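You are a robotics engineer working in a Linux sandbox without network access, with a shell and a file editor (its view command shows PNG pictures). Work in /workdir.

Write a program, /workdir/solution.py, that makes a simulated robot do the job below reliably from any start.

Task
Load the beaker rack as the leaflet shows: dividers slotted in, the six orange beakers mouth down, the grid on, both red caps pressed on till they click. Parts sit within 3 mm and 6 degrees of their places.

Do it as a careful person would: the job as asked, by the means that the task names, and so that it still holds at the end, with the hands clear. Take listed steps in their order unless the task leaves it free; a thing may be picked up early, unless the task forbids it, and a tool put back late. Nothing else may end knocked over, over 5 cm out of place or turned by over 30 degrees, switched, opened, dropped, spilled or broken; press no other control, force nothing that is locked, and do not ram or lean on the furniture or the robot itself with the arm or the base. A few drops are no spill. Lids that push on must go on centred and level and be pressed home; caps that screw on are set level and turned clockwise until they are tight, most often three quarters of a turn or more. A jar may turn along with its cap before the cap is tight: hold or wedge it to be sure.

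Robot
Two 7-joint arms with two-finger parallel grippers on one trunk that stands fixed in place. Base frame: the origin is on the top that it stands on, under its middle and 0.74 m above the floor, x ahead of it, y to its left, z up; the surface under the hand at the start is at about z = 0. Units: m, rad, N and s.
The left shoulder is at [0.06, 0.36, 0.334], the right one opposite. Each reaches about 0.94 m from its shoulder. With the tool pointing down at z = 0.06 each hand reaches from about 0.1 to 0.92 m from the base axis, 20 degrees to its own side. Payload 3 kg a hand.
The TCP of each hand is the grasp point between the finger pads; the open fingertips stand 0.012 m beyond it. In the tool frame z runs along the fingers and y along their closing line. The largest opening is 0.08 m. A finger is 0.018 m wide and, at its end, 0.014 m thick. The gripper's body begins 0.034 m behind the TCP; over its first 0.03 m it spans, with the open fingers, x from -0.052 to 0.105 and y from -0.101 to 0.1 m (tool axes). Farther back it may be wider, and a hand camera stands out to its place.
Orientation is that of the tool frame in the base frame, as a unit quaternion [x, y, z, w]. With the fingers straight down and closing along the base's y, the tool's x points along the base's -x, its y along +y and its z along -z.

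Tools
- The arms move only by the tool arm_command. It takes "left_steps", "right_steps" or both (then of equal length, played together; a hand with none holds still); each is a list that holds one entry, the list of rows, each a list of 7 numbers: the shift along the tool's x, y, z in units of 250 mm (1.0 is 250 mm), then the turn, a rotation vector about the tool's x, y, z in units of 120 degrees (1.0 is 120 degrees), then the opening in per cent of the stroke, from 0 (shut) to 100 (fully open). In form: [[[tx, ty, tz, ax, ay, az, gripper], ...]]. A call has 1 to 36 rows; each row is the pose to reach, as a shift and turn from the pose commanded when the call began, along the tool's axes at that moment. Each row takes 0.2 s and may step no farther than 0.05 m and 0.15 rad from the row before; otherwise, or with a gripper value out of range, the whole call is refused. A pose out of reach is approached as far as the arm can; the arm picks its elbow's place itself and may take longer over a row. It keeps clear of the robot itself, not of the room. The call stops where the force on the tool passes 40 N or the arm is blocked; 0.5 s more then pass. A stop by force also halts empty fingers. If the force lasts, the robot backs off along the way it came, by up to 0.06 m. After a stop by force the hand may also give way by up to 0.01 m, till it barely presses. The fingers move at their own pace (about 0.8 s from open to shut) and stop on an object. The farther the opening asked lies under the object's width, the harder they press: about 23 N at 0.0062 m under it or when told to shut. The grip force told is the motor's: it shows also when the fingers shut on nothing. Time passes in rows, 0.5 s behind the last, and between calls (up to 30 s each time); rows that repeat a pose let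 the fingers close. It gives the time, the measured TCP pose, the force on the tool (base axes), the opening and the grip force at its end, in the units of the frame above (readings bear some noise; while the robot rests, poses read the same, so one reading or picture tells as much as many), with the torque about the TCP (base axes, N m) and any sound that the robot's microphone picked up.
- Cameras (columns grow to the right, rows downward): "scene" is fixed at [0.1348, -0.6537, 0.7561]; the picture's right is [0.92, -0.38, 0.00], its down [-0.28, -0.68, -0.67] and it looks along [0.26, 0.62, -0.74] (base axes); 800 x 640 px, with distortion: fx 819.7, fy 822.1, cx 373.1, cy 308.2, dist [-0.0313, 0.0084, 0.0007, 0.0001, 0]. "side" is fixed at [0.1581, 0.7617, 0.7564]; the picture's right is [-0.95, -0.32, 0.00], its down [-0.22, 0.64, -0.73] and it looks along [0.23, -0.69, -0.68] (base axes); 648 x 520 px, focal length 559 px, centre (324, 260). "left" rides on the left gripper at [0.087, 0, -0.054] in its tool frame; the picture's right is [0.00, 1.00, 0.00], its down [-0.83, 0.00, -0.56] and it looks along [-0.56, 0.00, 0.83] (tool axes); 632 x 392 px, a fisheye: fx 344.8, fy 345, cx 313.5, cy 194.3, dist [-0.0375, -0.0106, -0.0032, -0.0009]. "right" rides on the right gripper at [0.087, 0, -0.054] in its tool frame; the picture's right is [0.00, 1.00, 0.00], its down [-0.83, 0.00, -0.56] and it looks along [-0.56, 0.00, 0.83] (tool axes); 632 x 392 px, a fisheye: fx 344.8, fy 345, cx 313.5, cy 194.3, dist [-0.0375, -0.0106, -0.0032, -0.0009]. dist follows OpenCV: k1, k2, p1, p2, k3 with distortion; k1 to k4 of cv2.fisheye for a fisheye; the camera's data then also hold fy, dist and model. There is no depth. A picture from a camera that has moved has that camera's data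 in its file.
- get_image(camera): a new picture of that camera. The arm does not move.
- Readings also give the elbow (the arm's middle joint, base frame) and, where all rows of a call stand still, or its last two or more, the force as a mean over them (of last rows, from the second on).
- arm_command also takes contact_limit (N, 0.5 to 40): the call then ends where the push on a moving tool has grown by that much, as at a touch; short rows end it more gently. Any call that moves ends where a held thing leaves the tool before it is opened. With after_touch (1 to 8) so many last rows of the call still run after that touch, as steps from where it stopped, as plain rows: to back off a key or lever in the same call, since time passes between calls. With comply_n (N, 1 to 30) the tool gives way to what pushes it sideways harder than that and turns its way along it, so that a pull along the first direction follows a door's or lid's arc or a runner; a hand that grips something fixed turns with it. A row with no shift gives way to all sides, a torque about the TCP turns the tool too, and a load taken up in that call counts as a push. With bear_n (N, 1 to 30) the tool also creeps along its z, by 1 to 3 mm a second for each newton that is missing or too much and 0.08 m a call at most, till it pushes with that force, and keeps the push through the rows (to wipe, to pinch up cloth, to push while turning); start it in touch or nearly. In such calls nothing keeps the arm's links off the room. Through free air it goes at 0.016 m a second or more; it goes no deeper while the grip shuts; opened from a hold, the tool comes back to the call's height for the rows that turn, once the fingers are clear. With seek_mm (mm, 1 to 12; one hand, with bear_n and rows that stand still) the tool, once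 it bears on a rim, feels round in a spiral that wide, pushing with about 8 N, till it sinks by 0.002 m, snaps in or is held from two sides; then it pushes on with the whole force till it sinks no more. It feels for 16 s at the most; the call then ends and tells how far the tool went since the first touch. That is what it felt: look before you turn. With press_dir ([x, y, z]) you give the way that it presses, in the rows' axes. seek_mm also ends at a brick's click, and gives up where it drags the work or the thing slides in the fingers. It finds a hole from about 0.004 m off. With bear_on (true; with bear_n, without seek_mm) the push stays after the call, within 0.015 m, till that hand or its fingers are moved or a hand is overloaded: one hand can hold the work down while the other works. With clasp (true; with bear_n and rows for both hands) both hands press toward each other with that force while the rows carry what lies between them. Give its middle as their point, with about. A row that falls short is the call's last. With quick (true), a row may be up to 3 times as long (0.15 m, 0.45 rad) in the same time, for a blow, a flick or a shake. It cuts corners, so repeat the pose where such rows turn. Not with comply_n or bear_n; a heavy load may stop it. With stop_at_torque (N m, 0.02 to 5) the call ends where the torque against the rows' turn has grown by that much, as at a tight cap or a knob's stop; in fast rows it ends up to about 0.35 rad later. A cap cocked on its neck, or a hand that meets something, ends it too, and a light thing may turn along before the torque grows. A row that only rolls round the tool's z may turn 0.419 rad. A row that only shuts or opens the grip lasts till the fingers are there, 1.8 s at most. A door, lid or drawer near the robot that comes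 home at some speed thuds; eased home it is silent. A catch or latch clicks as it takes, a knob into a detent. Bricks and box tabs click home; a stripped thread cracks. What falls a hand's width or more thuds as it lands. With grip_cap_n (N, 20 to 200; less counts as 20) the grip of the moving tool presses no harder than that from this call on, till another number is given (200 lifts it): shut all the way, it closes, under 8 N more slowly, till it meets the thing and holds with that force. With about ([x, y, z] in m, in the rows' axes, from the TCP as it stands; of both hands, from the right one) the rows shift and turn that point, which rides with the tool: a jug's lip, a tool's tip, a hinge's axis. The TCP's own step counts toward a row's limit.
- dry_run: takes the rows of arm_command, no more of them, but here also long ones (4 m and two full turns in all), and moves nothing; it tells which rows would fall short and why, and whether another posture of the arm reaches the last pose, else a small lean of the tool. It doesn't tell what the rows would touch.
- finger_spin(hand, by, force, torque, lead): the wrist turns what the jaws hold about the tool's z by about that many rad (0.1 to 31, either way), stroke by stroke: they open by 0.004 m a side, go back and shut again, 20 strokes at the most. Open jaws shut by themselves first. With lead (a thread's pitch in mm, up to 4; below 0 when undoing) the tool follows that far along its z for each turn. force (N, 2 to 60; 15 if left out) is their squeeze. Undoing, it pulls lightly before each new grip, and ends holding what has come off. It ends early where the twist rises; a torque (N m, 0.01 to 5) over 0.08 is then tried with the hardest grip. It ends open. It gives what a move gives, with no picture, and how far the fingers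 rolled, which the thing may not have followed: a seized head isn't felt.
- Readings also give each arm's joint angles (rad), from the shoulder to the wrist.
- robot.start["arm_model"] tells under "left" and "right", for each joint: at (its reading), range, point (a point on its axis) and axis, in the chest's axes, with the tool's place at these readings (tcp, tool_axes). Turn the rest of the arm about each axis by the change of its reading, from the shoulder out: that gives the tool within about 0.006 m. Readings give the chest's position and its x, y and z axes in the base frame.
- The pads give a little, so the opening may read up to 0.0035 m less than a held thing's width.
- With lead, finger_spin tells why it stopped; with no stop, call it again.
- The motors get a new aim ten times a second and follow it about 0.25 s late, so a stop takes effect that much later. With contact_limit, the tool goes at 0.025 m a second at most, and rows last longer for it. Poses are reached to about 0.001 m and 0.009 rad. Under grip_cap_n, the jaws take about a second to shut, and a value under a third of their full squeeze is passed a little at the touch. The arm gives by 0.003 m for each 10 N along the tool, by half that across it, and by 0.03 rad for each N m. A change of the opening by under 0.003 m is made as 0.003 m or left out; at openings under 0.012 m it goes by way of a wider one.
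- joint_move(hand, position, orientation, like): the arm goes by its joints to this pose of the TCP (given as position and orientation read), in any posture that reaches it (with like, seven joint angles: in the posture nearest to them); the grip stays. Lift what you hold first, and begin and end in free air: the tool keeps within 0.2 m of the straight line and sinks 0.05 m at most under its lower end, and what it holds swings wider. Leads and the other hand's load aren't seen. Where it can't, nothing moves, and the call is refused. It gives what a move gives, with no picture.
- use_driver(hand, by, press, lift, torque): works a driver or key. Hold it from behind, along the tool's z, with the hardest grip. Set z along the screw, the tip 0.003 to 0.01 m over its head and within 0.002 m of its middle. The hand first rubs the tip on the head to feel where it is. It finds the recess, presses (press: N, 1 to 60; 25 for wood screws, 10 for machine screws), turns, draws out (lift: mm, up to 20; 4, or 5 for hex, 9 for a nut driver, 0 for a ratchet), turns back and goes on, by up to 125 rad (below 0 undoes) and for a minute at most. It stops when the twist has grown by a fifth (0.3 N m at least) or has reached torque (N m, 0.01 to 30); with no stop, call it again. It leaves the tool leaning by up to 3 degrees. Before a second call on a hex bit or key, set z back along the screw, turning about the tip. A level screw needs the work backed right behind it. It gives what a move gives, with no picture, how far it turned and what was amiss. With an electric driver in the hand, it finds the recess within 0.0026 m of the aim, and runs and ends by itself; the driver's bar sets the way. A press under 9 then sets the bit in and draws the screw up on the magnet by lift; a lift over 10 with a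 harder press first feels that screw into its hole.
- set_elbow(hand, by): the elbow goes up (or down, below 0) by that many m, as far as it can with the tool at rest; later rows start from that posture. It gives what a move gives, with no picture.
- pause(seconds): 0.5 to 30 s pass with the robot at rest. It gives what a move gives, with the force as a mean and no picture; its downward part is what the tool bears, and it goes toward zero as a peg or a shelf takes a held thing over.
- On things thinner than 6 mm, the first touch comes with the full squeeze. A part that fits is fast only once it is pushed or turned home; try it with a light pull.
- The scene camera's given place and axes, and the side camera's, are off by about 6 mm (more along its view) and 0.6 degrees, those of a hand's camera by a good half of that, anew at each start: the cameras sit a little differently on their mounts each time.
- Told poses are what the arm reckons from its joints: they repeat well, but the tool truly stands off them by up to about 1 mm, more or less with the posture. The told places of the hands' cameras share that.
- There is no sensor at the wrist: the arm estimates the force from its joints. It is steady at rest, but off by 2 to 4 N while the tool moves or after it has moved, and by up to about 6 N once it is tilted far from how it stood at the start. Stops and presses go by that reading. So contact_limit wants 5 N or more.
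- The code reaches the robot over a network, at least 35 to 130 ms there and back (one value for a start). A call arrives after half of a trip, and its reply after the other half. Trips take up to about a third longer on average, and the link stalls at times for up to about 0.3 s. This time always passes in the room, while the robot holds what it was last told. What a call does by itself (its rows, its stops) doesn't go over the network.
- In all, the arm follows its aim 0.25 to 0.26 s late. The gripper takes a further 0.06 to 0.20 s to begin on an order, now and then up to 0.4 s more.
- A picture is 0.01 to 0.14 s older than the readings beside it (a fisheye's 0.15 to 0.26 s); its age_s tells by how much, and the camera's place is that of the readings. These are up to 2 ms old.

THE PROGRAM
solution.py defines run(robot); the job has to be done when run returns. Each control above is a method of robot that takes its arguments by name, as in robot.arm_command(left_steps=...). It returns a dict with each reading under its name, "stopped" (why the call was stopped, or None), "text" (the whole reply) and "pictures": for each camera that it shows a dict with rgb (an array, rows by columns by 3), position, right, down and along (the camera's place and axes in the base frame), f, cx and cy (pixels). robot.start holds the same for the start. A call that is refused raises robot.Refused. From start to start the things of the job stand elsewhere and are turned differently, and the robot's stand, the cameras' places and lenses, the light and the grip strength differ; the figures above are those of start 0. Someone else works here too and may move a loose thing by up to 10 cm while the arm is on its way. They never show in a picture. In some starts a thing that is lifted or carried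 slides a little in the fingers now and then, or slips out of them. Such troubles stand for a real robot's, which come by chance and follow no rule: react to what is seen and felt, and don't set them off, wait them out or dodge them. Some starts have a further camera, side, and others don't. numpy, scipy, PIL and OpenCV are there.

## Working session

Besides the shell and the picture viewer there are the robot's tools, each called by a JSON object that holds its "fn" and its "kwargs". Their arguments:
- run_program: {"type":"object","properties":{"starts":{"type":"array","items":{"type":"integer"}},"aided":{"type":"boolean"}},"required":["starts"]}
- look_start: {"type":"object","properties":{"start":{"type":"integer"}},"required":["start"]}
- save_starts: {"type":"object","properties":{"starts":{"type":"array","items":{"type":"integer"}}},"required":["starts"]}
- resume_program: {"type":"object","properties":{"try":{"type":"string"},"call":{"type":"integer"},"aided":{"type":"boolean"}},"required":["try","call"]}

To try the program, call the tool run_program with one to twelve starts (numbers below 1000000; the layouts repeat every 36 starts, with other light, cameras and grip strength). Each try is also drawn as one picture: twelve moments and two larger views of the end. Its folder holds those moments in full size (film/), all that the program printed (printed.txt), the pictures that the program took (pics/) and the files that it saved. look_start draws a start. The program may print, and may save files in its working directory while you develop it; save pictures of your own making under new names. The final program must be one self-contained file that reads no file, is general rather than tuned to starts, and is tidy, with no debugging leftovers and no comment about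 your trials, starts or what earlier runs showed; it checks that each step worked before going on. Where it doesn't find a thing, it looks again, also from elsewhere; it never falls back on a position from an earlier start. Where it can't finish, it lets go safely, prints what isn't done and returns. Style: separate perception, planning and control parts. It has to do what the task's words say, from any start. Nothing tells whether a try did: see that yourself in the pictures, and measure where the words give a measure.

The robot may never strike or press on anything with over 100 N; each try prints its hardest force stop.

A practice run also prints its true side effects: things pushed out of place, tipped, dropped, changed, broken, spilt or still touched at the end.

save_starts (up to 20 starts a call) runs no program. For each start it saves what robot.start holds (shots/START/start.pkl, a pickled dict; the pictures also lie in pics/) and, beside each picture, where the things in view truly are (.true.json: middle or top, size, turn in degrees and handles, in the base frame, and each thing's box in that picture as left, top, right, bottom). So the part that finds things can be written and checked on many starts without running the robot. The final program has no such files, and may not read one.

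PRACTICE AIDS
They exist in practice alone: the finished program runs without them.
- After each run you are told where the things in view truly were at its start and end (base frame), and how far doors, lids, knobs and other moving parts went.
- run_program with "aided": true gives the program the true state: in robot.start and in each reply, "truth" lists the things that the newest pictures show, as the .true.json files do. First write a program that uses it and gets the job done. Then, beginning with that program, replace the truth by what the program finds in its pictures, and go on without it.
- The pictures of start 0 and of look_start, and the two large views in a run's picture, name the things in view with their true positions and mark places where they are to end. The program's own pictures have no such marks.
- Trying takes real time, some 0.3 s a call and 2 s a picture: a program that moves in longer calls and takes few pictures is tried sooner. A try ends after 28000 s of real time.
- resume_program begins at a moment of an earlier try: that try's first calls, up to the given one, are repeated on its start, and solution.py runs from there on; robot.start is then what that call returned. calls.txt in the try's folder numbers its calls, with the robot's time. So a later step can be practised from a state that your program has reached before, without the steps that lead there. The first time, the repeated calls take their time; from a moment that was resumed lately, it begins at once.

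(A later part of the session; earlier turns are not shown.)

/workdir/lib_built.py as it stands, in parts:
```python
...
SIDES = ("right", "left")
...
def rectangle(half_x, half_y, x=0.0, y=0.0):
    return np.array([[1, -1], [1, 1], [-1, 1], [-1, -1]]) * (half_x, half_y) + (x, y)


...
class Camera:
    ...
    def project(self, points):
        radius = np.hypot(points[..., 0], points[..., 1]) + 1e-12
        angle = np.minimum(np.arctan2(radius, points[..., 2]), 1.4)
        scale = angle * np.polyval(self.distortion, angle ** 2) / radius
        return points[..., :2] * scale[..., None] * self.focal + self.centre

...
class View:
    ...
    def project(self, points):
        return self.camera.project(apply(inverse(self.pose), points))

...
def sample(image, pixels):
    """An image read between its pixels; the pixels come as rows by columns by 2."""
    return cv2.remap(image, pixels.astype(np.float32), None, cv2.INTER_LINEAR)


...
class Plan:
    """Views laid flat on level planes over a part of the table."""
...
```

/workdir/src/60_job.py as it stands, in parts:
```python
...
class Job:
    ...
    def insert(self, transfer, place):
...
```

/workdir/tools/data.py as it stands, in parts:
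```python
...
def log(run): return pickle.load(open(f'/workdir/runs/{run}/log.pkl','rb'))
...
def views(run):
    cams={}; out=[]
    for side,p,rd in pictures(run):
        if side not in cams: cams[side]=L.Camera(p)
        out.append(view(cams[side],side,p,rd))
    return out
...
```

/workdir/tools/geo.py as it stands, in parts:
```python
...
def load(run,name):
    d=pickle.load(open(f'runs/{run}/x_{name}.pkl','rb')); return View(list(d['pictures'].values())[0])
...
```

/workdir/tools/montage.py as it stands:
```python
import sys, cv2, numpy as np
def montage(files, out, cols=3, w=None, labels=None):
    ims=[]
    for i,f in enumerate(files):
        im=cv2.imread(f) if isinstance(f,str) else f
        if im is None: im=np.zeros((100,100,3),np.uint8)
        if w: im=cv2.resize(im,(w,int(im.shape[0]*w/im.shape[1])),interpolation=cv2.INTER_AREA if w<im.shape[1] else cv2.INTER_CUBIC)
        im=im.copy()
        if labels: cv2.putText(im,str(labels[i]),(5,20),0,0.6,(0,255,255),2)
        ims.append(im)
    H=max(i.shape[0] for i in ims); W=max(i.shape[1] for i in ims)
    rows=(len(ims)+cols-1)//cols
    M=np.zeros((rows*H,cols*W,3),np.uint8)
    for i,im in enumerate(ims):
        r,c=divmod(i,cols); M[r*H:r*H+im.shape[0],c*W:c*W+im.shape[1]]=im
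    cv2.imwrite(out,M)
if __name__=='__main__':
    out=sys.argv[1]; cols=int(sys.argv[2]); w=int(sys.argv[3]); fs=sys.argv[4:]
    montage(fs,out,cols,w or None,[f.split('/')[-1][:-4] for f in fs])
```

View /workdir/start0/pics/000_scene.png

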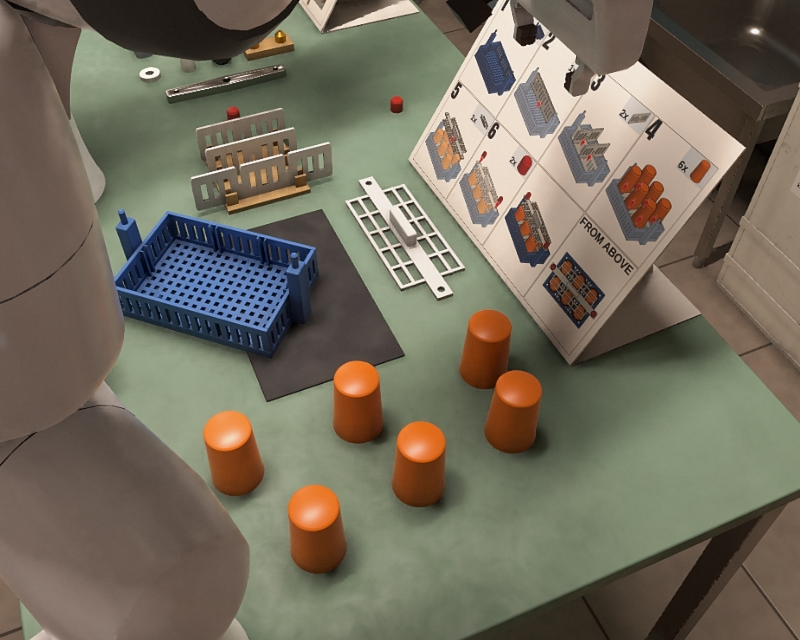

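```bash
cd /workdir && for s in 0 7; do echo == $s; cut -c1-230 runs/011_start$s/notes.txt | head -70; done; ls runs/011_start0 runs/011_start0/film; cat runs/011_start0/calls.txt | head -20
```

```text
== 0
#27 cal right rack(0.2234 0.0677 0.0032 y136.7 l1.4 s0.00) [2.5 1.3 1.2 -0.1 -0.0 -0.2]
#41 cal left rack(0.2235 0.0676 0.0032 y136.9 l1.4 s0.00) [-1.2 2.1 -0.8 -0.3 -0.0 -0.4]
#41 survey rack(0.2235 0.0676 0.0032 y136.9 l1.4 s0.00) divider stand(0.3351 0.2795 -0.0033 y0.2 l0.8 s0.75) long divider(0.3353 0.2307 0.0057 y0.2 l2.6 s0.91) short divider(0.3352 0.2807 0.0042 y0.2 l0.3 s0.86) short divider(0.33
#47 pick right long divider(0.3370 0.2303 0.0073 y0.0 l2.7 s0.76) moved [1.7 -0.3 1.6 0.1 0.0 -0.2] grip [0.0 0.0 49.0 -0.0 -168.0 -0.0] 6.11 [0.69, 0.95]
#51 gripped 0.0041 23.9 [ 0.6 -1.6  1.9]
#52 reference 117 1 [0.4 0.2 -3.0 0.0 1.2 0.2]
#54     > {'stopped': 'stopped in row 6 (right hand): the held thing left the tool; the commanded pose is now the measured one', 'stopped in row 6 (right hand)': 'the held thing left the tool; the commanded pose is now the measure
#54 SETBACK the right arm was stopped: stopped in row 6 (right hand): the held thing left the tool; the commanded pose is now the measured one [337.7 225.6 178.6]
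#65 again long divider(0.3324 0.2283 0.0084 y-0.1 l0.4 s0.89)
#70 pick right long divider(0.3328 0.2282 0.0084 y-0.0 l0.2 s0.93) moved [0.4 -0.1 0.0 0.0 0.2 0.1] grip [0.0 0.0 49.0 -0.0 -168.0 -0.0] 6.1 [0.9, 1.0]
#74 gripped 0.0041 22.7 [-0.5  0.3  0.6]
#75 reference 110 0.93 [2.1 0.4 -4.5 0.2 -3.3 -0.1]
#79   rack 850 0.99 [-0.1 0.1 0.1 0.0 -0.0 -0.2] load 107 0.98 [-2.0 -0.3 2.1 0.2 0.1 0.1] 0.0041
#81   rack 705 0.95 [0.4 0.1 0.1 -0.0 -0.1 0.0] load 108 0.99 [-1.8 -0.2 1.8 0.3 -0.9 0.0] 0.0041
#83     > {'stopped': "stopped in row 28 (right hand): the force on the tool changed by as much as was asked; the commanded pose now lies on the row's line, as far along as the tool got", 'stopped in row 28 (right hand)': "the for
#83 inserted True [0.6 -0.9 0.5 -0.0 0.2 -0.1] [ 0.4 -1.2  2.5] 0.0041
#89 placed 253 0.93 [-0.7 -0.7 1.1 0.2 0.3 0.0]
#95 pick left short divider(0.3377 0.2790 0.0084 y0.1 l0.9 s0.94) moved [2.2 -1.1 0.4 -1.2 0.0 0.3] grip [27.0 0.0 50.0 -0.0 -156.0 -0.0] 5.12 [0.99, 0.99]
#99 gripped 0.0041 23.6 [-3.5  0.5  1.3]
#100 reference 44 0.98 [-0.5 0.0 1.7 -0.0 -2.1 0.0]
#104   rack 938 0.96 [0.6 -0.3 -0.3 0.0 0.1 0.2] load 44 0.98 [-0.7 0.0 3.1 0.0 2.5 -0.2] 0.0041
#106   rack 903 0.93 [0.3 0.1 -0.0 0.1 0.1 -0.0] load 43 0.95 [-7.1 0.1 0.0 0.0 2.2 -0.1] 0.0041
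#108 inserted False [-1.5 0.9 2.3 0.3 0.1 0.0] [-1.   0.2  6.3] 0.0041
#114 placed 68 1 [-0.3 1.0 -1.5 -0.1 -0.0 0.5]
#118 pick left short divider(0.3341 0.3318 0.0085 y0.2 l0.5 s0.92) moved [-1.4 -0.4 0.6 -0.4 -0.0 0.3] grip [27.0 0.0 50.0 -0.0 -156.0 -0.0] 4.84 [0.99, 1.0]
#122 gripped 0.0041 22.9 [-2.6  1.   2.4]
#123 reference 48 0.98 [0.2 0.1 -0.7 0.0 -2.1 -0.1]
#127   rack 879 0.94 [-1.1 -1.4 0.3 -0.1 -0.0 0.5] load 44 1 [-1.0 -0.0 3.5 -0.0 0.3 0.1] 0.0041
#129   rack 797 0.93 [0.4 0.3 0.2 0.0 0.1 -0.0] load 44 1 [-1.2 0.1 4.6 0.0 0.6 0.0] 0.0041
#131 inserted False [-1.5 0.8 2.0 0.3 0.2 0.3] [0.3 0.6 6.1] 0.0041
#137 placed 66 1 [0.7 1.4 -1.9 -0.1 -0.0 0.6]
#143 pick right beaker(0.4718 -0.1636 -0.0006 y-0.0 l0.2 s1.00) moved [-1.4 -0.5 -0.3 -0.1 0.3 -0.0] grip [0.0 0.0 74.0 0.0 180.0 0.0] 5.95 [1.0, 1.0]
#147 gripped 0.0466 22.8 [ 1.3 -1.7  0.2]
#148 reference 62 1 [-0.8 -0.0 -1.9 0.2 1.6 0.1]
#152   rack 424 0.89 [-1.0 0.8 -0.5 0.0 -0.2 0.4] load 63 0.98 [0.5 0.1 -0.1 0.1 -0.3 0.2] 0.0466
#154   rack 324 0.84 [-0.1 -0.1 -0.1 -0.0 -0.0 0.0] load 63 1 [2.0 -0.0 -0.4 0.1 -1.5 0.1] 0.0466
#156 inserted False [-0.3 -0.0 -2.3 -0.1 0.0 -0.1] [ 0.2 -0.9  1.4] 0.0466
#162 placed 63 0.83 [-1.4 -0.7 -1.5 0.7 -0.4 0.0]
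#166 pick right beaker(0.4587 -0.2495 -0.0006 y-0.0 l0.2 s0.98) moved [-1.4 0.5 0.3 0.1 0.1 0.0] grip [0.0 0.0 74.0 0.0 180.0 0.0] 5.81 [1.0, 0.97]
#170 gripped 0.0466 23.2 [-1.3 -0.4  1.3]
#171 reference 64 1 [0.6 0.1 -1.7 0.0 1.0 0.1]
#175   rack 597 0.81 [-0.0 -0.5 -0.5 0.5 -0.3 -0.1] load 64 1 [0.3 -0.0 2.8 -0.0 -0.1 0.1] 0.0462
#177   rack 461 0.72 [0.1 0.1 0.5 0.3 -0.4 0.0] load 64 0.78 [0.1 -0.0 2.7 -0.1 0.1 0.1] 0.0462
#179 inserted False [-0.2 0.1 0.6 -0.1 0.2 0.1] [-1.4 -3.6  7.1] 0.0462
#185 placed 65 0.77 [-0.4 1.5 -1.2 -0.3 0.9 -0.0]
#190 pick left beaker(0.1718 -0.1826 -0.0000 y-0.0 l0.2 s1.00) moved [-1.6 0.7 -0.0 0.3 0.1 0.0] grip [0.0 0.0 74.0 0.0 180.0 0.0] 5.75 [1.0, 1.0]
#194 gripped 0.0474 22.8 [-2.8 -1.3  1.9]
#195 reference 68 0.85 [1.2 0.0 2.8 0.0 0.6 -0.2]
#199   rack 546 0.86 [0.4 0.1 -0.3 -0.5 0.6 0.3] load 69 0.96 [-0.1 -0.0 -0.3 0.1 0.4 -0.1] 0.0474
#201   rack 406 0.81 [-0.2 0.1 0.3 -0.2 0.1 0.0] load 70 0.93 [0.0 -0.1 -0.2 -0.0 0.2 -0.1] 0.0474
#203 inserted False [-2.3 0.3 2.7 0.1 0.3 0.1] [0.9 0.1 8.5] 0.0474
#209 placed 57 0.95 [-2.6 0.4 0.4 0.4 -0.3 -0.0]
#214 pick left beaker(0.3118 -0.1734 -0.0003 y-0.0 l0.2 s1.00) moved [-1.3 0.3 -0.3 0.3 0.4 0.0] grip [0.0 0.0 74.0 0.0 180.0 0.0] 5.19 [1.0, 1.0]
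#218 gripped 0.0474 23.1 [-2.4 -0.9  2.4]
#219 reference 70 0.87 [1.6 0.0 3.4 -0.3 0.5 0.1]
#223   rack 522 0.82 [-0.2 0.1 0.4 0.1 -0.0 -0.0] load 69 0.77 [0.3 -0.0 0.0 -0.0 -0.2 0.0] 0.0474
#225   rack 407 0.78 [0.2 -0.0 0.2 -0.0 -0.0 0.0] load 68 0.93 [-1.3 0.3 0.3 0.2 1.1 -0.3] 0.0474
#227     > {'stopped': "stopped in row 34 (left hand): the force on the tool changed by as much as was asked; the commanded pose now lies on the row's line, as far along as the tool got", 'stopped in row 34 (left hand)': "the forc
#227 inserted True [-1.4 0.9 3.3 0.2 0.2 -0.1] [-0.8  1.   1. ] 0.0474
#233 placed 63 0.78 [-0.9 1.8 -0.9 0.3 0.2 -0.0]
#237 pick left beaker(0.3417 -0.2681 -0.0002 y0.0 l0.2 s1.00) moved [-0.4 -0.0 0.3 0.0 -0.3 0.0] grip [0.0 0.0 74.0 -0.0 -168.0 -0.0] 4.83 [1.0, 1.0]
#241 gripped 0.0477 22.4 [-1.7 -0.8  1.9]
#242 reference 65 0.98 [-0.9 0.0 -1.5 0.2 0.3 0.1]
#244     > {'stopped': 'stopped in row 6 (left hand): the held thing left the tool; the commanded pose is now the measured one', 'heard': 'thud', 'stopped in row 6 (left hand)': 'the held thing left the tool; the commanded pose is
#244 SETBACK the left arm was stopped: stopped in row 6 (left hand): the held thing left the tool; the commanded pose is now the measured one [ 342.3 -267.6  208.8]
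#255 again beaker(0.2217 -0.2939 -0.0002 y0.0 l0.1 s0.99) beaker(0.0766 0.1617 -0.0003 y0.0 l0.1 s0.55)
#260 pick left beaker(0.2216 -0.2935 -0.0007 y0.0 l0.2 s1.00) moved [-0.2 0.4 -0.5 0.1 -0.3 0.0] grip [0.0 0.0 74.0 0.0 168.0 0.0] 4.51 [1.0, 1.0]
#264 gripped 0.0474 23.3 [-1.6 -1.6  1.6]
#265 reference 68 0.93 [-0.8 0.1 -1.3 0.1 1.0 -0.6]
#269   rack 358 0.88 [-0.3 -0.6 -0.3 -0.0 -0.0 0.0] load 66 0.85 [-0.1 -0.0 0.0 0.0 0.2 -0.1] 0.0474
== 7
#27 cal right rack(0.2364 -0.0391 0.0036 y20.9 l0.2 s0.00) [-1.3 0.8 -3.0 -0.2 0.2 0.0]
#41 cal left rack(0.2364 -0.0393 0.0027 y21.1 l0.2 s0.00) [-4.3 0.9 3.4 0.0 0.0 0.1]
#41 survey rack(0.2364 -0.0393 0.0027 y21.1 l0.2 s0.00) divider stand(0.3344 0.2293 -0.0005 y-179.7 l1.6 s0.66) short divider(0.3338 0.2823 0.0066 y-179.7 l1.0 s0.79) short divider(0.3338 0.2325 0.0073 y-179.6 l2.7 s0.87) long div
#46 pick right long divider(0.3337 0.1788 0.0091 y-179.9 l1.3 s0.96) moved [0.2 -1.8 0.1 -1.2 -0.0 -0.3] grip [0.0 0.0 49.0 -0.0 -168.0 -0.0] 6.13 [0.96, 0.96]
#50 gripped 0.0042 23.9 [ 0.8  1.4 -0.7]
#51 reference 50 1 [0.1 0.3 -0.5 0.1 -1.5 -0.0]
#55   rack 862 0.98 [0.1 0.2 0.8 -0.1 -0.1 -0.2] load 50 0.9 [-0.9 -0.0 -0.4 0.0 0.8 -0.0] 0.0042
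#57   rack 729 0.98 [0.2 0.3 0.2 0.0 -0.1 0.0] load 50 0.94 [1.6 -0.0 -0.2 0.0 0.7 -0.0] 0.0042
#59     > {'stopped': "stopped in row 28 (right hand): the force on the tool changed by as much as was asked; the commanded pose now lies on the row's line, as far along as the tool got", 'stopped in row 28 (right hand)': "the for
#59 inserted True [0.7 0.1 1.3 0.0 -0.1 -0.1] [-0.4  2.3  1.3] 0.0042
#65 placed 110 0.94 [-1.7 0.3 2.5 -0.2 0.8 0.0]
#70 pick left short divider(0.3336 0.2324 0.0074 y-179.7 l2.7 s0.97) moved [0.1 0.1 0.1 0.1 0.0 -0.1] grip [27.0 0.0 50.0 -0.0 -156.0 -0.0] 5.18 [0.99, 0.93]
#74 gripped 0.0042 24.1 [-0.2 -1.1  0.7]
#75 reference 107 0.77 [-2.7 0.3 0.7 0.4 -2.2 -0.1]
#78     > {'stopped': 'stopped in row 5 (left hand): the held thing left the tool; the commanded pose is now the measured one', 'heard': 'thud', 'stopped in row 5 (left hand)': 'the held thing left the tool; the commanded pose is 
#78 SETBACK the left arm was stopped: stopped in row 5 (left hand): the held thing left the tool; the commanded pose is now the measured one [327.5 119.3 187.3]
#89 again short divider(0.3338 0.2819 0.0073 y-179.4 l0.7 s0.85)
#93 pick left short divider(0.3333 0.2875 0.0074 y-179.7 l1.7 s0.88) moved [0.5 -5.5 0.1 -1.4 0.0 -0.2] grip [27.0 0.0 50.0 -0.0 -156.0 -0.0] 5.19 [0.99, 0.99]
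#97 gripped 0.0042 24.1 [-0.6 -9.  -1.1]
#98 reference 106 0.6 [-0.2 0.1 -4.0 0.7 -3.6 0.4]
#102   rack 924 0.95 [0.2 -0.3 -1.0 0.1 -0.0 0.3] load 106 0.83 [-1.8 0.3 4.3 -0.1 1.9 -0.3] 0.0042
#104   rack 881 0.94 [0.1 -0.2 0.2 -0.0 -0.0 0.0] load 108 0.82 [-0.3 0.2 4.3 -0.2 0.2 -0.2] 0.0042
#106     > {'stopped': "stopped in row 8 (left hand): the force on the tool changed by as much as was asked; the commanded pose now lies on the row's line, as far along as the tool got", 'stopped in row 8 (left hand)': "the force 
#106 inserted True [0.1 -0.8 43.7 -0.2 -0.2 0.1] [ 0.6 -1.7 -2.4] 0.0042
#112 placed 157 0.83 [4.6 -1.6 3.9 -0.6 0.0 0.2]
#112 SKIP short divider
#116 pick left beaker(0.3530 -0.2255 0.0001 y0.0 l0.1 s1.00) moved [-1.3 0.3 0.3 0.2 -0.0 0.0] grip [0.0 0.0 74.0 0.0 180.0 0.0] 6.21 [1.0, 1.0]
#120 gripped 0.0475 24.5 [-0.2 -0.5  0. ]
#121 reference 62 0.92 [-1.2 0.3 -0.3 0.1 0.7 -0.0]
#125   rack 678 0.8 [0.0 1.1 -0.5 0.0 -0.1 -0.1] load 61 0.98 [-1.0 0.1 0.1 0.0 1.1 -0.0] 0.0475
#127   rack 539 0.76 [-0.1 0.2 0.0 -0.1 -0.0 -0.0] load 62 1 [-0.5 -0.1 -0.1 -0.2 0.8 -0.1] 0.0475
#129 inserted False [0.5 0.7 0.1 0.0 0.3 0.1] [-2.3 -0.5  2. ] 0.0475
#135 placed 68 0.84 [-0.3 0.6 1.4 -0.0 0.4 -0.0]
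#141 pick right beaker(0.4569 -0.2245 0.0003 y0.0 l0.2 s1.00) moved [-1.8 -0.3 1.3 -0.1 0.1 0.0] grip [0.0 0.0 74.0 -0.0 -168.0 -0.0] 6.17 [1.0, 1.0]
#145 gripped 0.0471 24.3 [-2.2  2.6 -3.2]
#146 reference 64 0.97 [-0.6 0.2 -0.3 -0.0 0.3 -0.1]
#150   rack 682 0.83 [-0.1 -1.0 0.7 -0.0 0.1 -0.2] load 64 0.95 [-0.4 -0.1 -0.0 -0.0 0.4 -0.1] 0.0471
#152   rack 547 0.8 [0.3 0.4 0.3 0.0 -0.0 -0.0] load 64 0.98 [-0.4 0.1 0.3 -0.1 0.8 -0.2] 0.0467
#154 inserted False [1.2 -0.4 -0.5 0.1 0.2 0.1] [-2.5  2.4  0.4] 0.0467
#160 placed 70 0.69 [0.3 -0.2 1.0 -0.1 0.1 0.0]
#164 pick right beaker(0.4443 -0.3635 -0.0004 y-0.0 l0.2 s1.00) moved [-0.6 -0.1 -1.1 -0.2 0.3 0.0] grip [0.0 0.0 74.0 0.0 180.0 0.0] 5.88 [1.0, 1.0]
#168 gripped 0.0475 23.5 [-0.5  2.7 -0.8]
#169 reference 64 1 [-1.5 0.3 -0.8 -0.1 1.1 -0.2]
#173   rack 469 0.87 [-0.5 -0.8 0.7 0.0 0.3 0.1] load 64 0.84 [0.8 0.0 -0.2 -0.0 -0.4 0.1] 0.0475
#175   rack 338 0.82 [0.1 -0.2 -0.0 -0.0 0.1 -0.0] load 64 0.77 [-0.0 0.1 -0.5 0.1 0.5 -0.1] 0.0475
#177 inserted False [1.2 -0.0 -0.9 0.1 0.1 -0.1] [-1.   0.3  1.9] 0.0475
#183 placed 68 0.9 [1.2 -0.2 0.6 0.1 -0.2 0.0]
#187 SETBACK the left hand has no clear way [ 200.2 -175.3  223. ]
#188 REFUSED 100.24999999999999 is not a number from 0 to 100
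runs/011_start0:
calls.txt
film
film.png
log.pkl
notes.txt
pics
printed.txt
solution.py

runs/011_start0/film:
00_0s.png
01_29s.png
02_59s.png
03_103s.png
04_153s.png
05_205s.png
06_264s.png
07_329s.png
08_414s.png
09_545s.png
10_679s.png
11_827s.png
1 1.1 s arm_command
2 2.1 s arm_command
3 7.0 s arm_command
4 10.1 s arm_command
5 14.5 s arm_command
6 14.7 s get_image
7 17.5 s arm_command
8 17.7 s get_image
9 21.5 s arm_command
10 26.0 s arm_command
11 26.1 s get_image
12 29.0 s arm_command
13 29.1 s get_image
14 33.0 s arm_command
15 40.0 s arm_command
16 42.2 s arm_command
17 42.3 s get_image
18 46.7 s arm_command
19 46.8 s get_image
20 52.3 s arm_command
```

```bash
cd /workdir && cat tmp/job_jm.py; cat runs/012_start12/notes.txt | cut -c1-250; python3 - <<'E'
import sys; sys.path.insert(0,'tools')
import data
lg=data.log('012_start12')
for n,kw,r in lg[1:4]: print(n, r.get('text')[:900]); print()
print(lg[0][2]['arm_model']['right']['range'])
E
```

```text
def run(robot):
    link = Link(robot)
    hands = {side: Hand(link, side) for side in SIDES}
    fixed = fixed_solids([h.arm.shoulder for h in hands.values()])
    def jm(hand, goal):
        a = hand.arm.solve([goal])[0][0]; t = link.readings["time"]; q0 = hand.angles
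        try:
            r = link.call("joint_move", hand=hand.side, position=goal[:3, 3].tolist(), orientation=Rotation.from_matrix(goal[:3, :3]).as_quat().tolist(), like=a.tolist())
        except Setback as e:
            note("refused", goal[:3, 3] * 1000, np.round(a, 2).tolist()); return
        hand.aim = goal
        e1 = between(goal, hand.pose); dt = r["time"] - t
        hand.follow([], 2)
        note(hand.side, (goal[:3, 3] * 1000).round(), "dq %.2f dt %.1f" % (np.abs(a - q0).max(), dt), e1, between(goal, hand.pose), np.round(hand.angles - a, 2).tolist())
        return r
    for h in hands.values():
        r = jm(h, parking(h.arm))
    note(r["text"])
    rng = np.random.default_rng(0)
    for side, hand in hands.items():
        other = hands["left" if side == "right" else "right"]
        space = Space(hand.arm, [Solid.box((-1, 2), (-2, 2), (-1, 0.2)), Solid.box((0.5, 2), (-2, 2), (-1, 0.3))] + fixed + other.arm.solids(other.angles, 0.08))
        for k in range(14):
            v = vantages(space, np.r_[rng.uniform((0.12, -0.35), (0.45, 0.35)), 0.06])
            if len(v):
                jm(hand, v[rng.integers(len(v))])
        jm(hand, parking(hand.arm))
#2 right [ 330. -660.  340.] dq 0.81 dt 2.2 [-0.4 -0.3 0.3 0.0 0.0 0.2] [0.3 -0.0 0.3 0.1 -0.0 0.0] [-0.02, -0.0, 0.02, 0.0, 0.01, -0.0, -0.01]
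#4 left [330. 660. 340.] dq 1.95 dt 3.9 [0.1 0.5 0.5 0.1 0.1 -0.2] [-0.1 0.2 0.2 0.1 0.0 -0.0] [-0.02, 0.0, 0.02, -0.0, 0.01, 0.0, -0.01]
#4 time: 7.3
left_position: [0.3296, 0.6603, 0.3395]
left_orientation: [-0.384, 0.923, -0.001, -0.001]
left_ft_force: [-1.3, 0.4, -1.3]
left_moment: [0.0, -0.28, -0.11]
left_width: 0.0799
left_finger_force: 0.1
left_joint angles: [-0.857, -0.445, 0.016, 2.506, 0.01, 1.084, -0.059]
left_elbow: [0.0209, 0.3129, 0.6551]
right_position: [0.3297, -0.6598, 0.3398]
right_orientation: [0.383, 0.924, -0.001, 0.0]
right_ft_force: [-1.0, -0.5, -1.6]
right_moment: [0.04, -0.06, -0.07]
right_width: 0.0799
right_finger_force: 0.1
right_joint angles: [-0.86, -0.449, 0.021, 2.508, 0.009, 1.08, -0.058]
right_elbow: [0.02, -0.311, 0.655]
chest position: [-0.0, 0.0, 0.334]
chest axes: [[1.0, 0.0001, 0.0], [-0.0001, 1.0, 0.0], [0.0, 0.0, 1.0]]
#6 right [ 339. -128.  244.] dq 1.68 dt 3.5 [-0.2 0.0 0.4 -0.1 0.2 -0.1] [-0.1 -0.2 0.4 -0.2 0.1 -0.0] [-0.05, 0.0, 0.04, -0.0, 0.01, 0.0, -0.01]
#8 right [180. 165. 282.] dq 0.59 dt 1.7 [-0.3 0.5 0.3 0.0 0.2 -0.0] [-0.2 0.5 0.3 0.1 0.0 0.2] [-0.04, -0.0, 0.04, 0.0, -0.0, -0.0, 0.01]
#10 right [347.  94. 282.] dq 2.12 dt 3.7 [0.1 -0.4 -0.1 0.2 -0.1 0.3] [0.3 -0.3 0.0 0.2 -0.1 0.2] [0.11, 0.0, -0.11, -0.0, 0.0, 0.0, 0.0]
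#12 right [317. 275. 244.] dq 0.65 dt 1.7 [-0.0 0.1 0.1 0.1 0.1 0.3] [-0.2 0.1 0.2 0.0 0.1 0.1] [-0.02, 0.0, 0.02, 0.0, -0.01, -0.0, 0.0]
#14 right [ 393. -364.  294.] dq 3.09 dt 5.0 [0.2 0.3 0.3 -0.2 -0.1 0.2] [0.0 0.1 0.2 -0.2 -0.1 0.2] [0.02, 0.0, -0.02, -0.0, -0.01, 0.01, 0.01]
#16 right [159. 144. 292.] dq 2.76 dt 4.6 [0.0 -0.3 0.4 -0.0 -0.1 0.1] [-0.2 -0.3 0.3 -0.0 -0.1 0.1] [-0.05, -0.0, 0.05, 0.0, 0.0, -0.0, -0.0]
#18 right [178. 178. 282.] dq 1.51 dt 3.0 [-0.4 0.3 0.2 0.0 -0.1 -0.2] [-0.3 0.1 -0.0 -0.1 -0.1 -0.0] [-0.16, 0.0, 0.16, 0.0, -0.02, -0.0, 0.01]
#20 right [231. -66. 294.] dq 0.80 dt 1.9 [0.3 0.1 0.1 0.1 -0.1 -0.2] [0.2 -0.0 0.1 -0.1 -0.1 -0.1] [0.0, -0.0, -0.0, 0.0, 0.0, 0.0, -0.0]
#22 right [ 158. -247.  292.] dq 1.16 dt 2.4 [0.1 0.1 -0.2 -0.1 -0.1 -0.0] [0.2 0.2 -0.1 0.0 -0.0 -0.3] [-0.01, -0.0, 0.01, -0.0, 0.0, 0.0, -0.01]
#24 right [400. 119. 282.] dq 2.84 dt 4.6 [0.0 -0.3 0.3 0.1 0.0 0.1] [-0.1 -0.1 0.2 0.1 0.0 0.1] [-0.06, 0.0, 0.06, -0.0, -0.01, -0.0, 0.01]
#26 right [275. 332. 292.] dq 4.08 dt 6.4 [0.1 -0.2 0.3 -0.1 0.1 0.0] [0.1 -0.3 0.0 0.1 0.1 -0.1] [0.01, 0.0, -0.01, -0.0, 0.01, 0.0, -0.0]
#28 right [342. 107. 248.] dq 0.65 dt 2.0 [-0.5 -0.4 -0.2 -0.1 -0.1 0.0] [-0.5 -0.2 -0.1 0.2 -0.0 0.2] [0.04, 0.0, -0.04, -0.0, 0.01, 0.0, -0.0]
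#30 right [344. -74. 248.] dq 0.54 dt 1.8 [-0.3 -0.2 -0.3 -0.1 -0.0 -0.0] [-0.3 -0.4 -0.2 -0.1 -0.0 -0.0] [0.02, -0.0, -0.02, 0.0, -0.01, -0.0, 0.0]
#32 right [344.  10. 294.] dq 0.86 dt 2.0 [-0.2 0.7 0.1 0.1 0.2 -0.0] [-0.1 0.3 -0.1 -0.1 0.2 0.2] [-0.06, 0.0, 0.06, -0.0, 0.0, 0.0, 0.0]
#34 right [ 330. -660.  340.] dq 1.65 dt 3.7 [0.1 -0.2 -0.3 -0.2 0.1 0.0] [-0.1 0.2 -0.4 -0.2 0.1 -0.1] [-0.01, 0.0, 0.01, -0.0, 0.01, 0.0, -0.01]
#36 left [222.   7. 294.] dq 2.05 dt 4.1 [0.2 -0.3 -0.5 -0.3 0.0 0.1] [0.3 -0.1 -0.5 -0.3 -0.0 0.0] [-0.05, -0.0, 0.05, 0.0, 0.01, -0.0, -0.01]
#38 left [362. -61. 282.] dq 0.72 dt 1.8 [0.0 0.4 -0.4 0.3 0.0 -0.2] [0.2 0.3 -0.4 0.1 -0.1 0.1] [0.03, -0.0, -0.03, 0.0, 0.0, -0.0, -0.0]
#40 left [309. -72. 240.] dq 0.87 dt 2.0 [-0.2 0.3 -0.1 -0.3 0.1 0.2] [-0.1 0.5 -0.1 -0.1 0.1 0.1] [-0.05, -0.0, 0.05, 0.0, -0.0, -0.0, 0.0]
#42 left [243. -64. 294.] dq 0.44 dt 1.4 [0.1 -0.5 0.3 -0.1 -0.2 0.2] [0.1 -0.3 0.4 -0.1 -0.2 -0.0] [-0.01, -0.0, 0.01, 0.0, 0.0, -0.01, -0.0]
#44 left [ 386. -207.  292.] dq 0.65 dt 2.0 [0.1 0.0 0.3 0.0 0.1 0.1] [0.1 -0.1 0.2 -0.1 0.1 0.1] [0.01, 0.0, -0.01, -0.0, 0.0, -0.0, -0.0]
#46 left [172. 208. 244.] dq 1.26 dt 2.8 [0.2 -0.3 0.3 -0.1 -0.1 -0.0] [0.1 -0.1 0.1 -0.2 -0.1 -0.0] [-0.0, -0.0, 0.0, 0.0, 0.0, -0.0, 0.0]
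#48 left [ 375. -167.  294.] dq 1.40 dt 3.1 [-0.3 -0.0 0.1 -0.0 0.2 -0.0] [-0.2 0.2 0.1 -0.0 0.2 -0.1] [-0.04, 0.0, 0.05, -0.0, -0.02, 0.01, 0.01]
#50 left [ 169. -132.  244.] dq 0.77 dt 1.9 [0.3 0.5 0.6 0.1 -0.2 0.0] [-0.1 0.5 0.4 0.1 -0.1 0.0] [-0.05, -0.0, 0.05, 0.0, -0.01, -0.01, 0.0]
#52 left [193. -58. 292.] dq 0.23 dt 1.2 [0.5 0.3 -0.2 0.3 -0.1 -0.0] [0.2 -0.0 0.0 0.2 -0.0 -0.1] [-0.04, -0.0, 0.04, 0.0, 0.0, -0.0, 0.0]
#54 left [ 262. -275.  282.] dq 1.62 dt 3.1 [-0.8 0.1 0.1 0.2 0.0 0.1] [-0.6 -0.1 -0.1 0.1 0.1 -0.2] [0.01, 0.0, -0.01, -0.0, 0.01, 0.0, -0.0]
#56 left [ 238. -207.  294.] dq 2.11 dt 3.7 [0.1 0.1 0.3 -0.0 0.3 0.1] [0.0 -0.0 0.3 -0.0 0.3 0.2] [0.03, 0.0, -0.04, -0.0, 0.01, 0.01, -0.01]
#58 left [ 343. -132.  292.] dq 0.32 dt 1.3 [-0.0 -0.0 -0.6 0.2 0.2 0.1] [-0.0 -0.2 -0.3 -0.1 0.1 0.3] [-0.01, 0.0, 0.01, -0.0, -0.0, 0.0, -0.0]
#60 left [ 342. -206.  248.] dq 1.32 dt 2.6 [-0.4 -0.6 0.2 -0.1 -0.0 0.1] [-0.3 -0.2 -0.0 0.0 -0.1 -0.1] [-0.02, -0.0, 0.03, 0.0, -0.01, -0.0, 0.01]
#62 left [ 274. -285.  244.] dq 1.16 dt 2.4 [-0.2 0.0 -0.1 -0.0 -0.2 -0.1] [-0.3 0.2 -0.2 -0.0 -0.2 0.0] [-0.01, -0.0, 0.02, 0.0, -0.01, -0.0, 0.01]
#64 left [330. 660. 340.] dq 1.95 dt 4.3 [0.4 0.7 0.1 0.1 0.0 -0.0] [0.1 0.3 0.1 -0.0 0.1 -0.0] [-0.02, -0.0, 0.02, -0.0, 0.01, 0.0, -0.01]
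joint_move time: 2.2
left_position: [0.4791, 0.0764, 0.3584]
left_orientation: [0.0, 1.0, 0.001, -0.001]
left_ft_force: [0.0, 0.0, -0.1]
left_moment: [-0.01, 0.0, 0.0]
left_width: 0.0799
left_finger_force: 0.1
left_joint angles: [1.107, -0.162, -0.489, 2.164, -0.086, 1.126, 0.66]
left_elbow: [0.1041, 0.3589, 0.658]
right_position: [0.3301, -0.6605, 0.3397]
right_orientation: [0.384, 0.923, 0.0, 0.0]
right_ft_force: [-0.5, 0.0, -0.9]
right_moment: [-0.02, -0.02, -0.03]
right_width: 0.0799
right_finger_force: 0.0
right_joint angles: [-0.86, -0.445, 0.021, 2.506, 0.01, 1.08, -0.058]
right_elbow: [0.021, -0.3121, 0.6549]
chest position: [-0.0, 0.0, 0.334]
chest axes: [[1.0, -0.0002, 0.0], [0.0002, 1.0, 0.0], [0.0, 0.0, 1.0]]

arm_command time: 3.4
left_position: [0.4791, 0.0766, 0.3584]
left_orientation: [0.0, 1.0, 0.001, -0.001]
left_ft_force: [0.2, 0.0, 0.1]
left_mean force: [0.01, -0.01, 0.03]
left_moment: [0.0, 0.01, -0.01]
left_width: 0.0799
left_finger_force: 0.1
left_joint angles: [1.107, -0.162, -0.489, 2.164, -0.086, 1.126, 0.66]
left_elbow: [0.1041, 0.3589, 0.658]
right_position: [0.3298, -0.6598, 0.3397]
right_orientation: [0.383, 0.924, -0.001, 0.0]
right_ft_force: [-1.0, -0.7, -1.5]
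right_mean force: [-1.0, -0.62, -1.47]
right_moment: [0.09, -0.03, -0.07]
right_width: 0.0799
right_finger_force: 0.1
right_joint angles: [-0.86, -0.449, 0.021, 2.508, 0.009, 1.08, -0.058]
right_elbow: [0.0199, -0.3118, 0.655]
right joints allow a turn about the tool's z of: [2.967, -4.538]
chest position: [-0.0, 0.0, 0.334]
chest axes: [[1.0, 0.0, 0.0], [0.0, 1.0, 0.0], [0.0, 0.0, 1.0]]

joint_move time: 7.3
left_position: [0.3296, 0.6603, 0.3395]
left_orientation: [-0.384, 0.923, -0.001, -0.001]
left_ft_force: [-1.3, 0.4, -1.3]
left_moment: [0.0, -0.28, -0.11]
left_width: 0.0799
left_finger_force: 0.1
left_joint angles: [-0.857, -0.445, 0.016, 2.506, 0.01, 1.084, -0.059]
left_elbow: [0.0209, 0.3129, 0.6551]
right_position: [0.3297, -0.6598, 0.3398]
right_orientation: [0.383, 0.924, -0.001, 0.0]
right_ft_force: [-1.0, -0.5, -1.6]
right_moment: [0.04, -0.06, -0.07]
right_width: 0.0799
right_finger_force: 0.1
right_joint angles: [-0.86, -0.449, 0.021, 2.508, 0.009, 1.08, -0.058]
right_elbow: [0.02, -0.311, 0.655]
chest position: [-0.0, 0.0, 0.334]
chest axes: [[1.0, 0.0001, 0.0], [-0.0001, 1.0, 0.0], [0.0, 0.0, 1.0]]

[[-2.86234, 2.86234], [-1.72788, 1.72788], [-2.86234, 2.86234], [0.10472, 3.03687], [-2.86234, 2.86234], [-0.57596, 3.12414], [-3.64774, 2.07694]]
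```

```bash
cd /workdir && cat > tmp/m1.py <<'E'
import sys; sys.path.insert(0,'tools')
from data import *
from montage import montage
ims=[];lab=[]
for run,ks in (('011_start7',(83,87)),('009_start9',None),('011_start0',(249,))):
    lg=log(run); idx=[k for k,(n,kw,r) in enumerate(lg) if n=='get_image']; V=dict(zip(idx,views(run)))
    if ks is None: print(idx); ks=idx[-3:-1]
    for k in ks:
        k=min(idx,key=lambda i:abs(i-k)); v=V[k]
        ims.append((255*np.clip(v.rgb/255,0,1)**0.7).astype(np.uint8)[...,::-1]); lab.append(k)
        c=v.colours; m=np.zeros(v.rgb.shape,np.uint8)
        for n,col in (('table',(0,90,0)),('dark',(60,60,60)),('blue',(255,0,0)),('wood',(0,150,150)),('orange',(0,120,255)),('red',(0,0,255)),('pale',(255,255,255))): m[c[n]>0]=col
        ims.append(m); lab.append(k)
montage(ims,'tmp/a.png',4,400,lab)
E
python3 tmp/m1.py; grep -n "SETBACK" runs/00[89]*/notes.txt runs/01[01]*/notes.txt | cut -c1-220
```

```text
[6, 8, 11, 13, 17, 19, 21, 23, 25, 27, 31, 33, 35, 37, 39, 41, 45, 47, 51]
runs/011_start0/notes.txt:8:#54 SETBACK the right arm was stopped: stopped in row 6 (right hand): the held thing left the tool; the commanded pose is now the measured one [337.7 225.6 178.6]
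runs/011_start0/notes.txt:65:#244 SETBACK the left arm was stopped: stopped in row 6 (left hand): the held thing left the tool; the commanded pose is now the measured one [ 342.3 -267.6  208.8]
runs/011_start10/notes.txt:75:#285 SETBACK the left arm was stopped: the arm fell short of its aim [415.7 264.9 170.2]
runs/011_start2/notes.txt:55:#217 SETBACK the fingers met something [ 183.4 -218.7  175.5]
runs/011_start2/notes.txt:58:#234 SETBACK the fingers met something [ 182.8 -218.4  175.6]
runs/011_start2/notes.txt:61:#251 SETBACK the fingers met something [ 182.  -219.1  175.8]
runs/011_start2/notes.txt:64:#268 SETBACK the fingers met something [ 182.1 -218.2  175.4]
runs/011_start2/notes.txt:67:#285 SETBACK the fingers met something [ 181.8 -218.9  175.8]
runs/011_start2/notes.txt:70:#302 SETBACK the fingers met something [ 182.5 -217.9  176.2]
runs/011_start3/notes.txt:41:#173 SETBACK the fingers missed the beaker [ 297.9 -171.7   72.5]
runs/011_start5/notes.txt:28:#122 SETBACK the fingers missed the beaker [ 481.3 -211.8   71.4]
runs/011_start7/notes.txt:16:#78 SETBACK the left arm was stopped: stopped in row 5 (left hand): the held thing left the tool; the commanded pose is now the measured one [327.5 119.3 187.3]
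runs/011_start7/notes.txt:48:#187 SETBACK the left hand has no clear way [ 200.2 -175.3  223. ]
```

View /workdir/tmp/a.png

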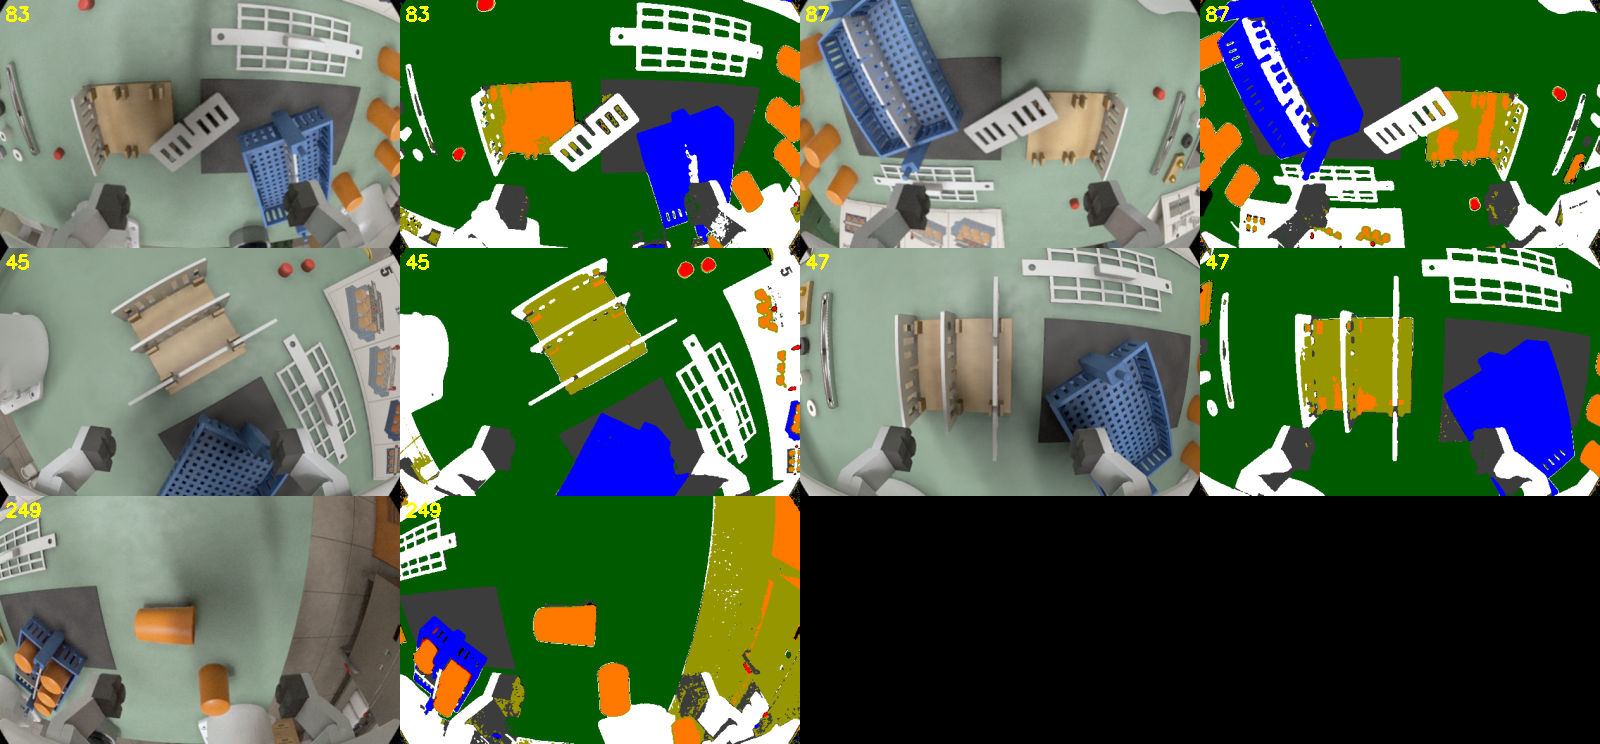

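```bash
cd /workdir && python3 - <<'E'
import glob,json,numpy as np
res=[]
for d in sorted(glob.glob('shots/*')):
    T={}
    for f in glob.glob(d+'/pics/*.true.json')+glob.glob(d+'/*.true.json'):
        j=json.load(open(f)); j=j if isinstance(j,list) else j.get('things',j)
        for t in j:
            p=t.get('middle') or t.get('top'); T[(t['name'],tuple(np.round(p,3)))]=t
    if not T: continue
    if not res: print({k[0]:v.get('size') for k,v in T.items()})
    mine=[k for k in T if any(w in k[0] for w in('cap','beaker','divider','grid')) and 'leaflet' not in k[0]]
    oth=[k for k in T if k not in mine and not any(w in k[0] for w in ('rack','leaflet','mat','stand'))]
    if oth and mine:
        b=min(((np.linalg.norm(np.subtract(a[1],o[1])[:2]),a[0],o[0]) for a in mine for o in oth))
        res.append(b); print(d,'%.3f %s | %s'%b)
E
```

```text
Traceback (most recent call last):
  File "<stdin>", line 8, in <module>
TypeError: unsupported operand type(s) for *: 'NoneType' and 'float'
```

```bash
cd /workdir && ls shots | tr '\n' ' '; f=$(ls shots/*/pics/*scene.true.json | head -1); head -c 700 $f; echo; python3 - <<'E'
import glob,json,numpy as np
res=[]
for d in sorted(glob.glob('shots/*')):
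    T={}
    for f in glob.glob(d+'/pics/*.true.json'):
        j=json.load(open(f)); j=j if isinstance(j,list) else j.get('things',j)
        for t in j:
            p=t.get('middle') or t.get('top')
            if p: T[(t['name'],tuple(np.round(p,3)))]=t
    if not T: continue
    if not res: print({k[0]:v.get('size') for k,v in T.items()})
    mine=[k for k in T if any(w in k[0] for w in('cap','beaker','divider','grid')) and 'leaflet' not in k[0]]
    oth=[k for k in T if k not in mine and not any(w in k[0] for w in ('rack','leaflet','mat','stand'))]
    if oth and mine:
        b=min(((np.linalg.norm(np.subtract(a[1],o[1])[:2]),a[0],o[0]) for a in mine for o in oth))
        res.append(b); print(d[6:],'%.3f %s | %s'%b,end='; ')
E
```

```text
0 1 10 11 12 13 14 15 16 17 18 19 2 20 21 22 23 24 25 26 27 28 29 3 30 31 32 33 34 35 4 5 6 7 8 9 {"time_s": 0.0, "things": [{"name": "small blue beaker rack", "centre": [0.272, 0.008, 0.057], "size": [0.242, 0.142, 0.108], "yaw": 124.0, "tilt": 0, "foot_top_z": [0.003, 0.111], "box": [442, 265, 598, 459]}, {"name": "long divider", "centre": [0.335, 0.228, 0.036], "size": [0.199, 0.004, 0.056], "yaw": 0.0, "tilt": 0, "foot_top_z": [0.008, 0.064], "box": [302, 414, 473, 522]}, {"name": "short divider", "centre": [0.335, 0.28, 0.036], "size": [0.131, 0.004, 0.056], "yaw": 0.0, "tilt": 0, "foot_top_z": [0.008, 0.064], "box": [302, 457, 418, 544]}, {"name": "short divider", "centre": [0.335, 0.332, 0.036], "size": [0.131, 0.004, 0.056], "yaw": 0.0, "tilt": 0, "foot_top_z": [0.008, 0.064], "b
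```

```bash
cd /workdir && python3 - <<'E'
import glob,json,numpy as np
res=[]
def gapto(a,o):
    d=np.subtract(a['centre'],o['centre'])[:2]; y=np.radians(o.get('yaw',0)); R=np.array([[np.cos(y),np.sin(y)],[-np.sin(y),np.cos(y)]])
    return np.linalg.norm(np.maximum(np.abs(R@d)-np.array(o['size'][:2])/2,0))
names={}
for d in sorted(glob.glob('shots/*')):
    T={}
    for f in glob.glob(d+'/pics/*.true.json'):
        for t in json.load(open(f))['things']:
            if 'centre' in t: T[(t['name'],tuple(t['centre']))]=t; names[t['name']]=t['size']
    caps=[t for t in T.values() if 'cap' in t['name']]
    oth=[t for t in T.values() if not any(w in t['name'] for w in ('cap','beaker','divider','grid','rack','leaflet','mat','stand'))]
    if oth and caps:
        b=min(((gapto(a,o),o['name'],a['centre'][:2]) for a in caps for o in oth))
        res.append(b)
print(names)
for b in sorted(res)[:8]: print('%.3f %s %s'%b)
print(len(res))
E
```

```text
{'small blue beaker rack': [0.242, 0.142, 0.108], 'long divider': [0.199, 0.004, 0.056], 'short divider': [0.131, 0.004, 0.056], 'orange beaker': [0.056, 0.056, 0.08], 'hold-down grid': [0.25, 0.091, 0.028], 'red locking cap': [0.02, 0.02, 0.02], 'beaker rack leaflet': [0.42, 0.193, 0.265], 'knurled brass nozzle': [0.019, 0.019, 0.025], 'steel rinse arm': [0.2, 0.027, 0.014]}
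0.090 steel rinse arm [0.35, 0.362]
0.220 steel rinse arm [0.515, 0.238]
0.234 knurled brass nozzle [0.45, 0.302]
0.315 knurled brass nozzle [0.608, 0.294]
4
```

```bash
cd /workdir && cat > tmp/m2.py <<'E'
import sys,time; sys.path.insert(0,'tools')
from data import *
from lib_built import *
from montage import montage
OUT=pickle.load(open('tmp/cal.pkl','rb')); ims=[];lab=[]
for s in (0,1,2,3,4,5,8,9,15,23,27,35):
    V=views(f'007_start{s}'); S=[v for side in SIDES for v in [w for w in V if w.side==side][:2]]
    for v in S: v.camera.mount=OUT[s,v.side][0]
    pl=Plan(S,rectangle(0.42,0.68,0.37,0.1),cell=0.003)
    acc=0;w=0
    for v,c in zip(S,pl.clear):
        px=v.project(pl.points); k=sample(c,px)[...,None]*(1/np.linalg.norm(pl.points-v.eye,axis=2)[...,None])**8
        acc=acc+sample(v.rgb,px)*k; w=w+k
    im=(255*np.clip(acc/(w+1e-6)/220,0,1)**0.8).astype(np.uint8)[::-1,::-1,::-1].copy(); ims.append(im); lab.append(s)
montage(ims,'tmp/a.png',3,480,lab)
E
python3 tmp/m2.py
```

```text
(no output)
```

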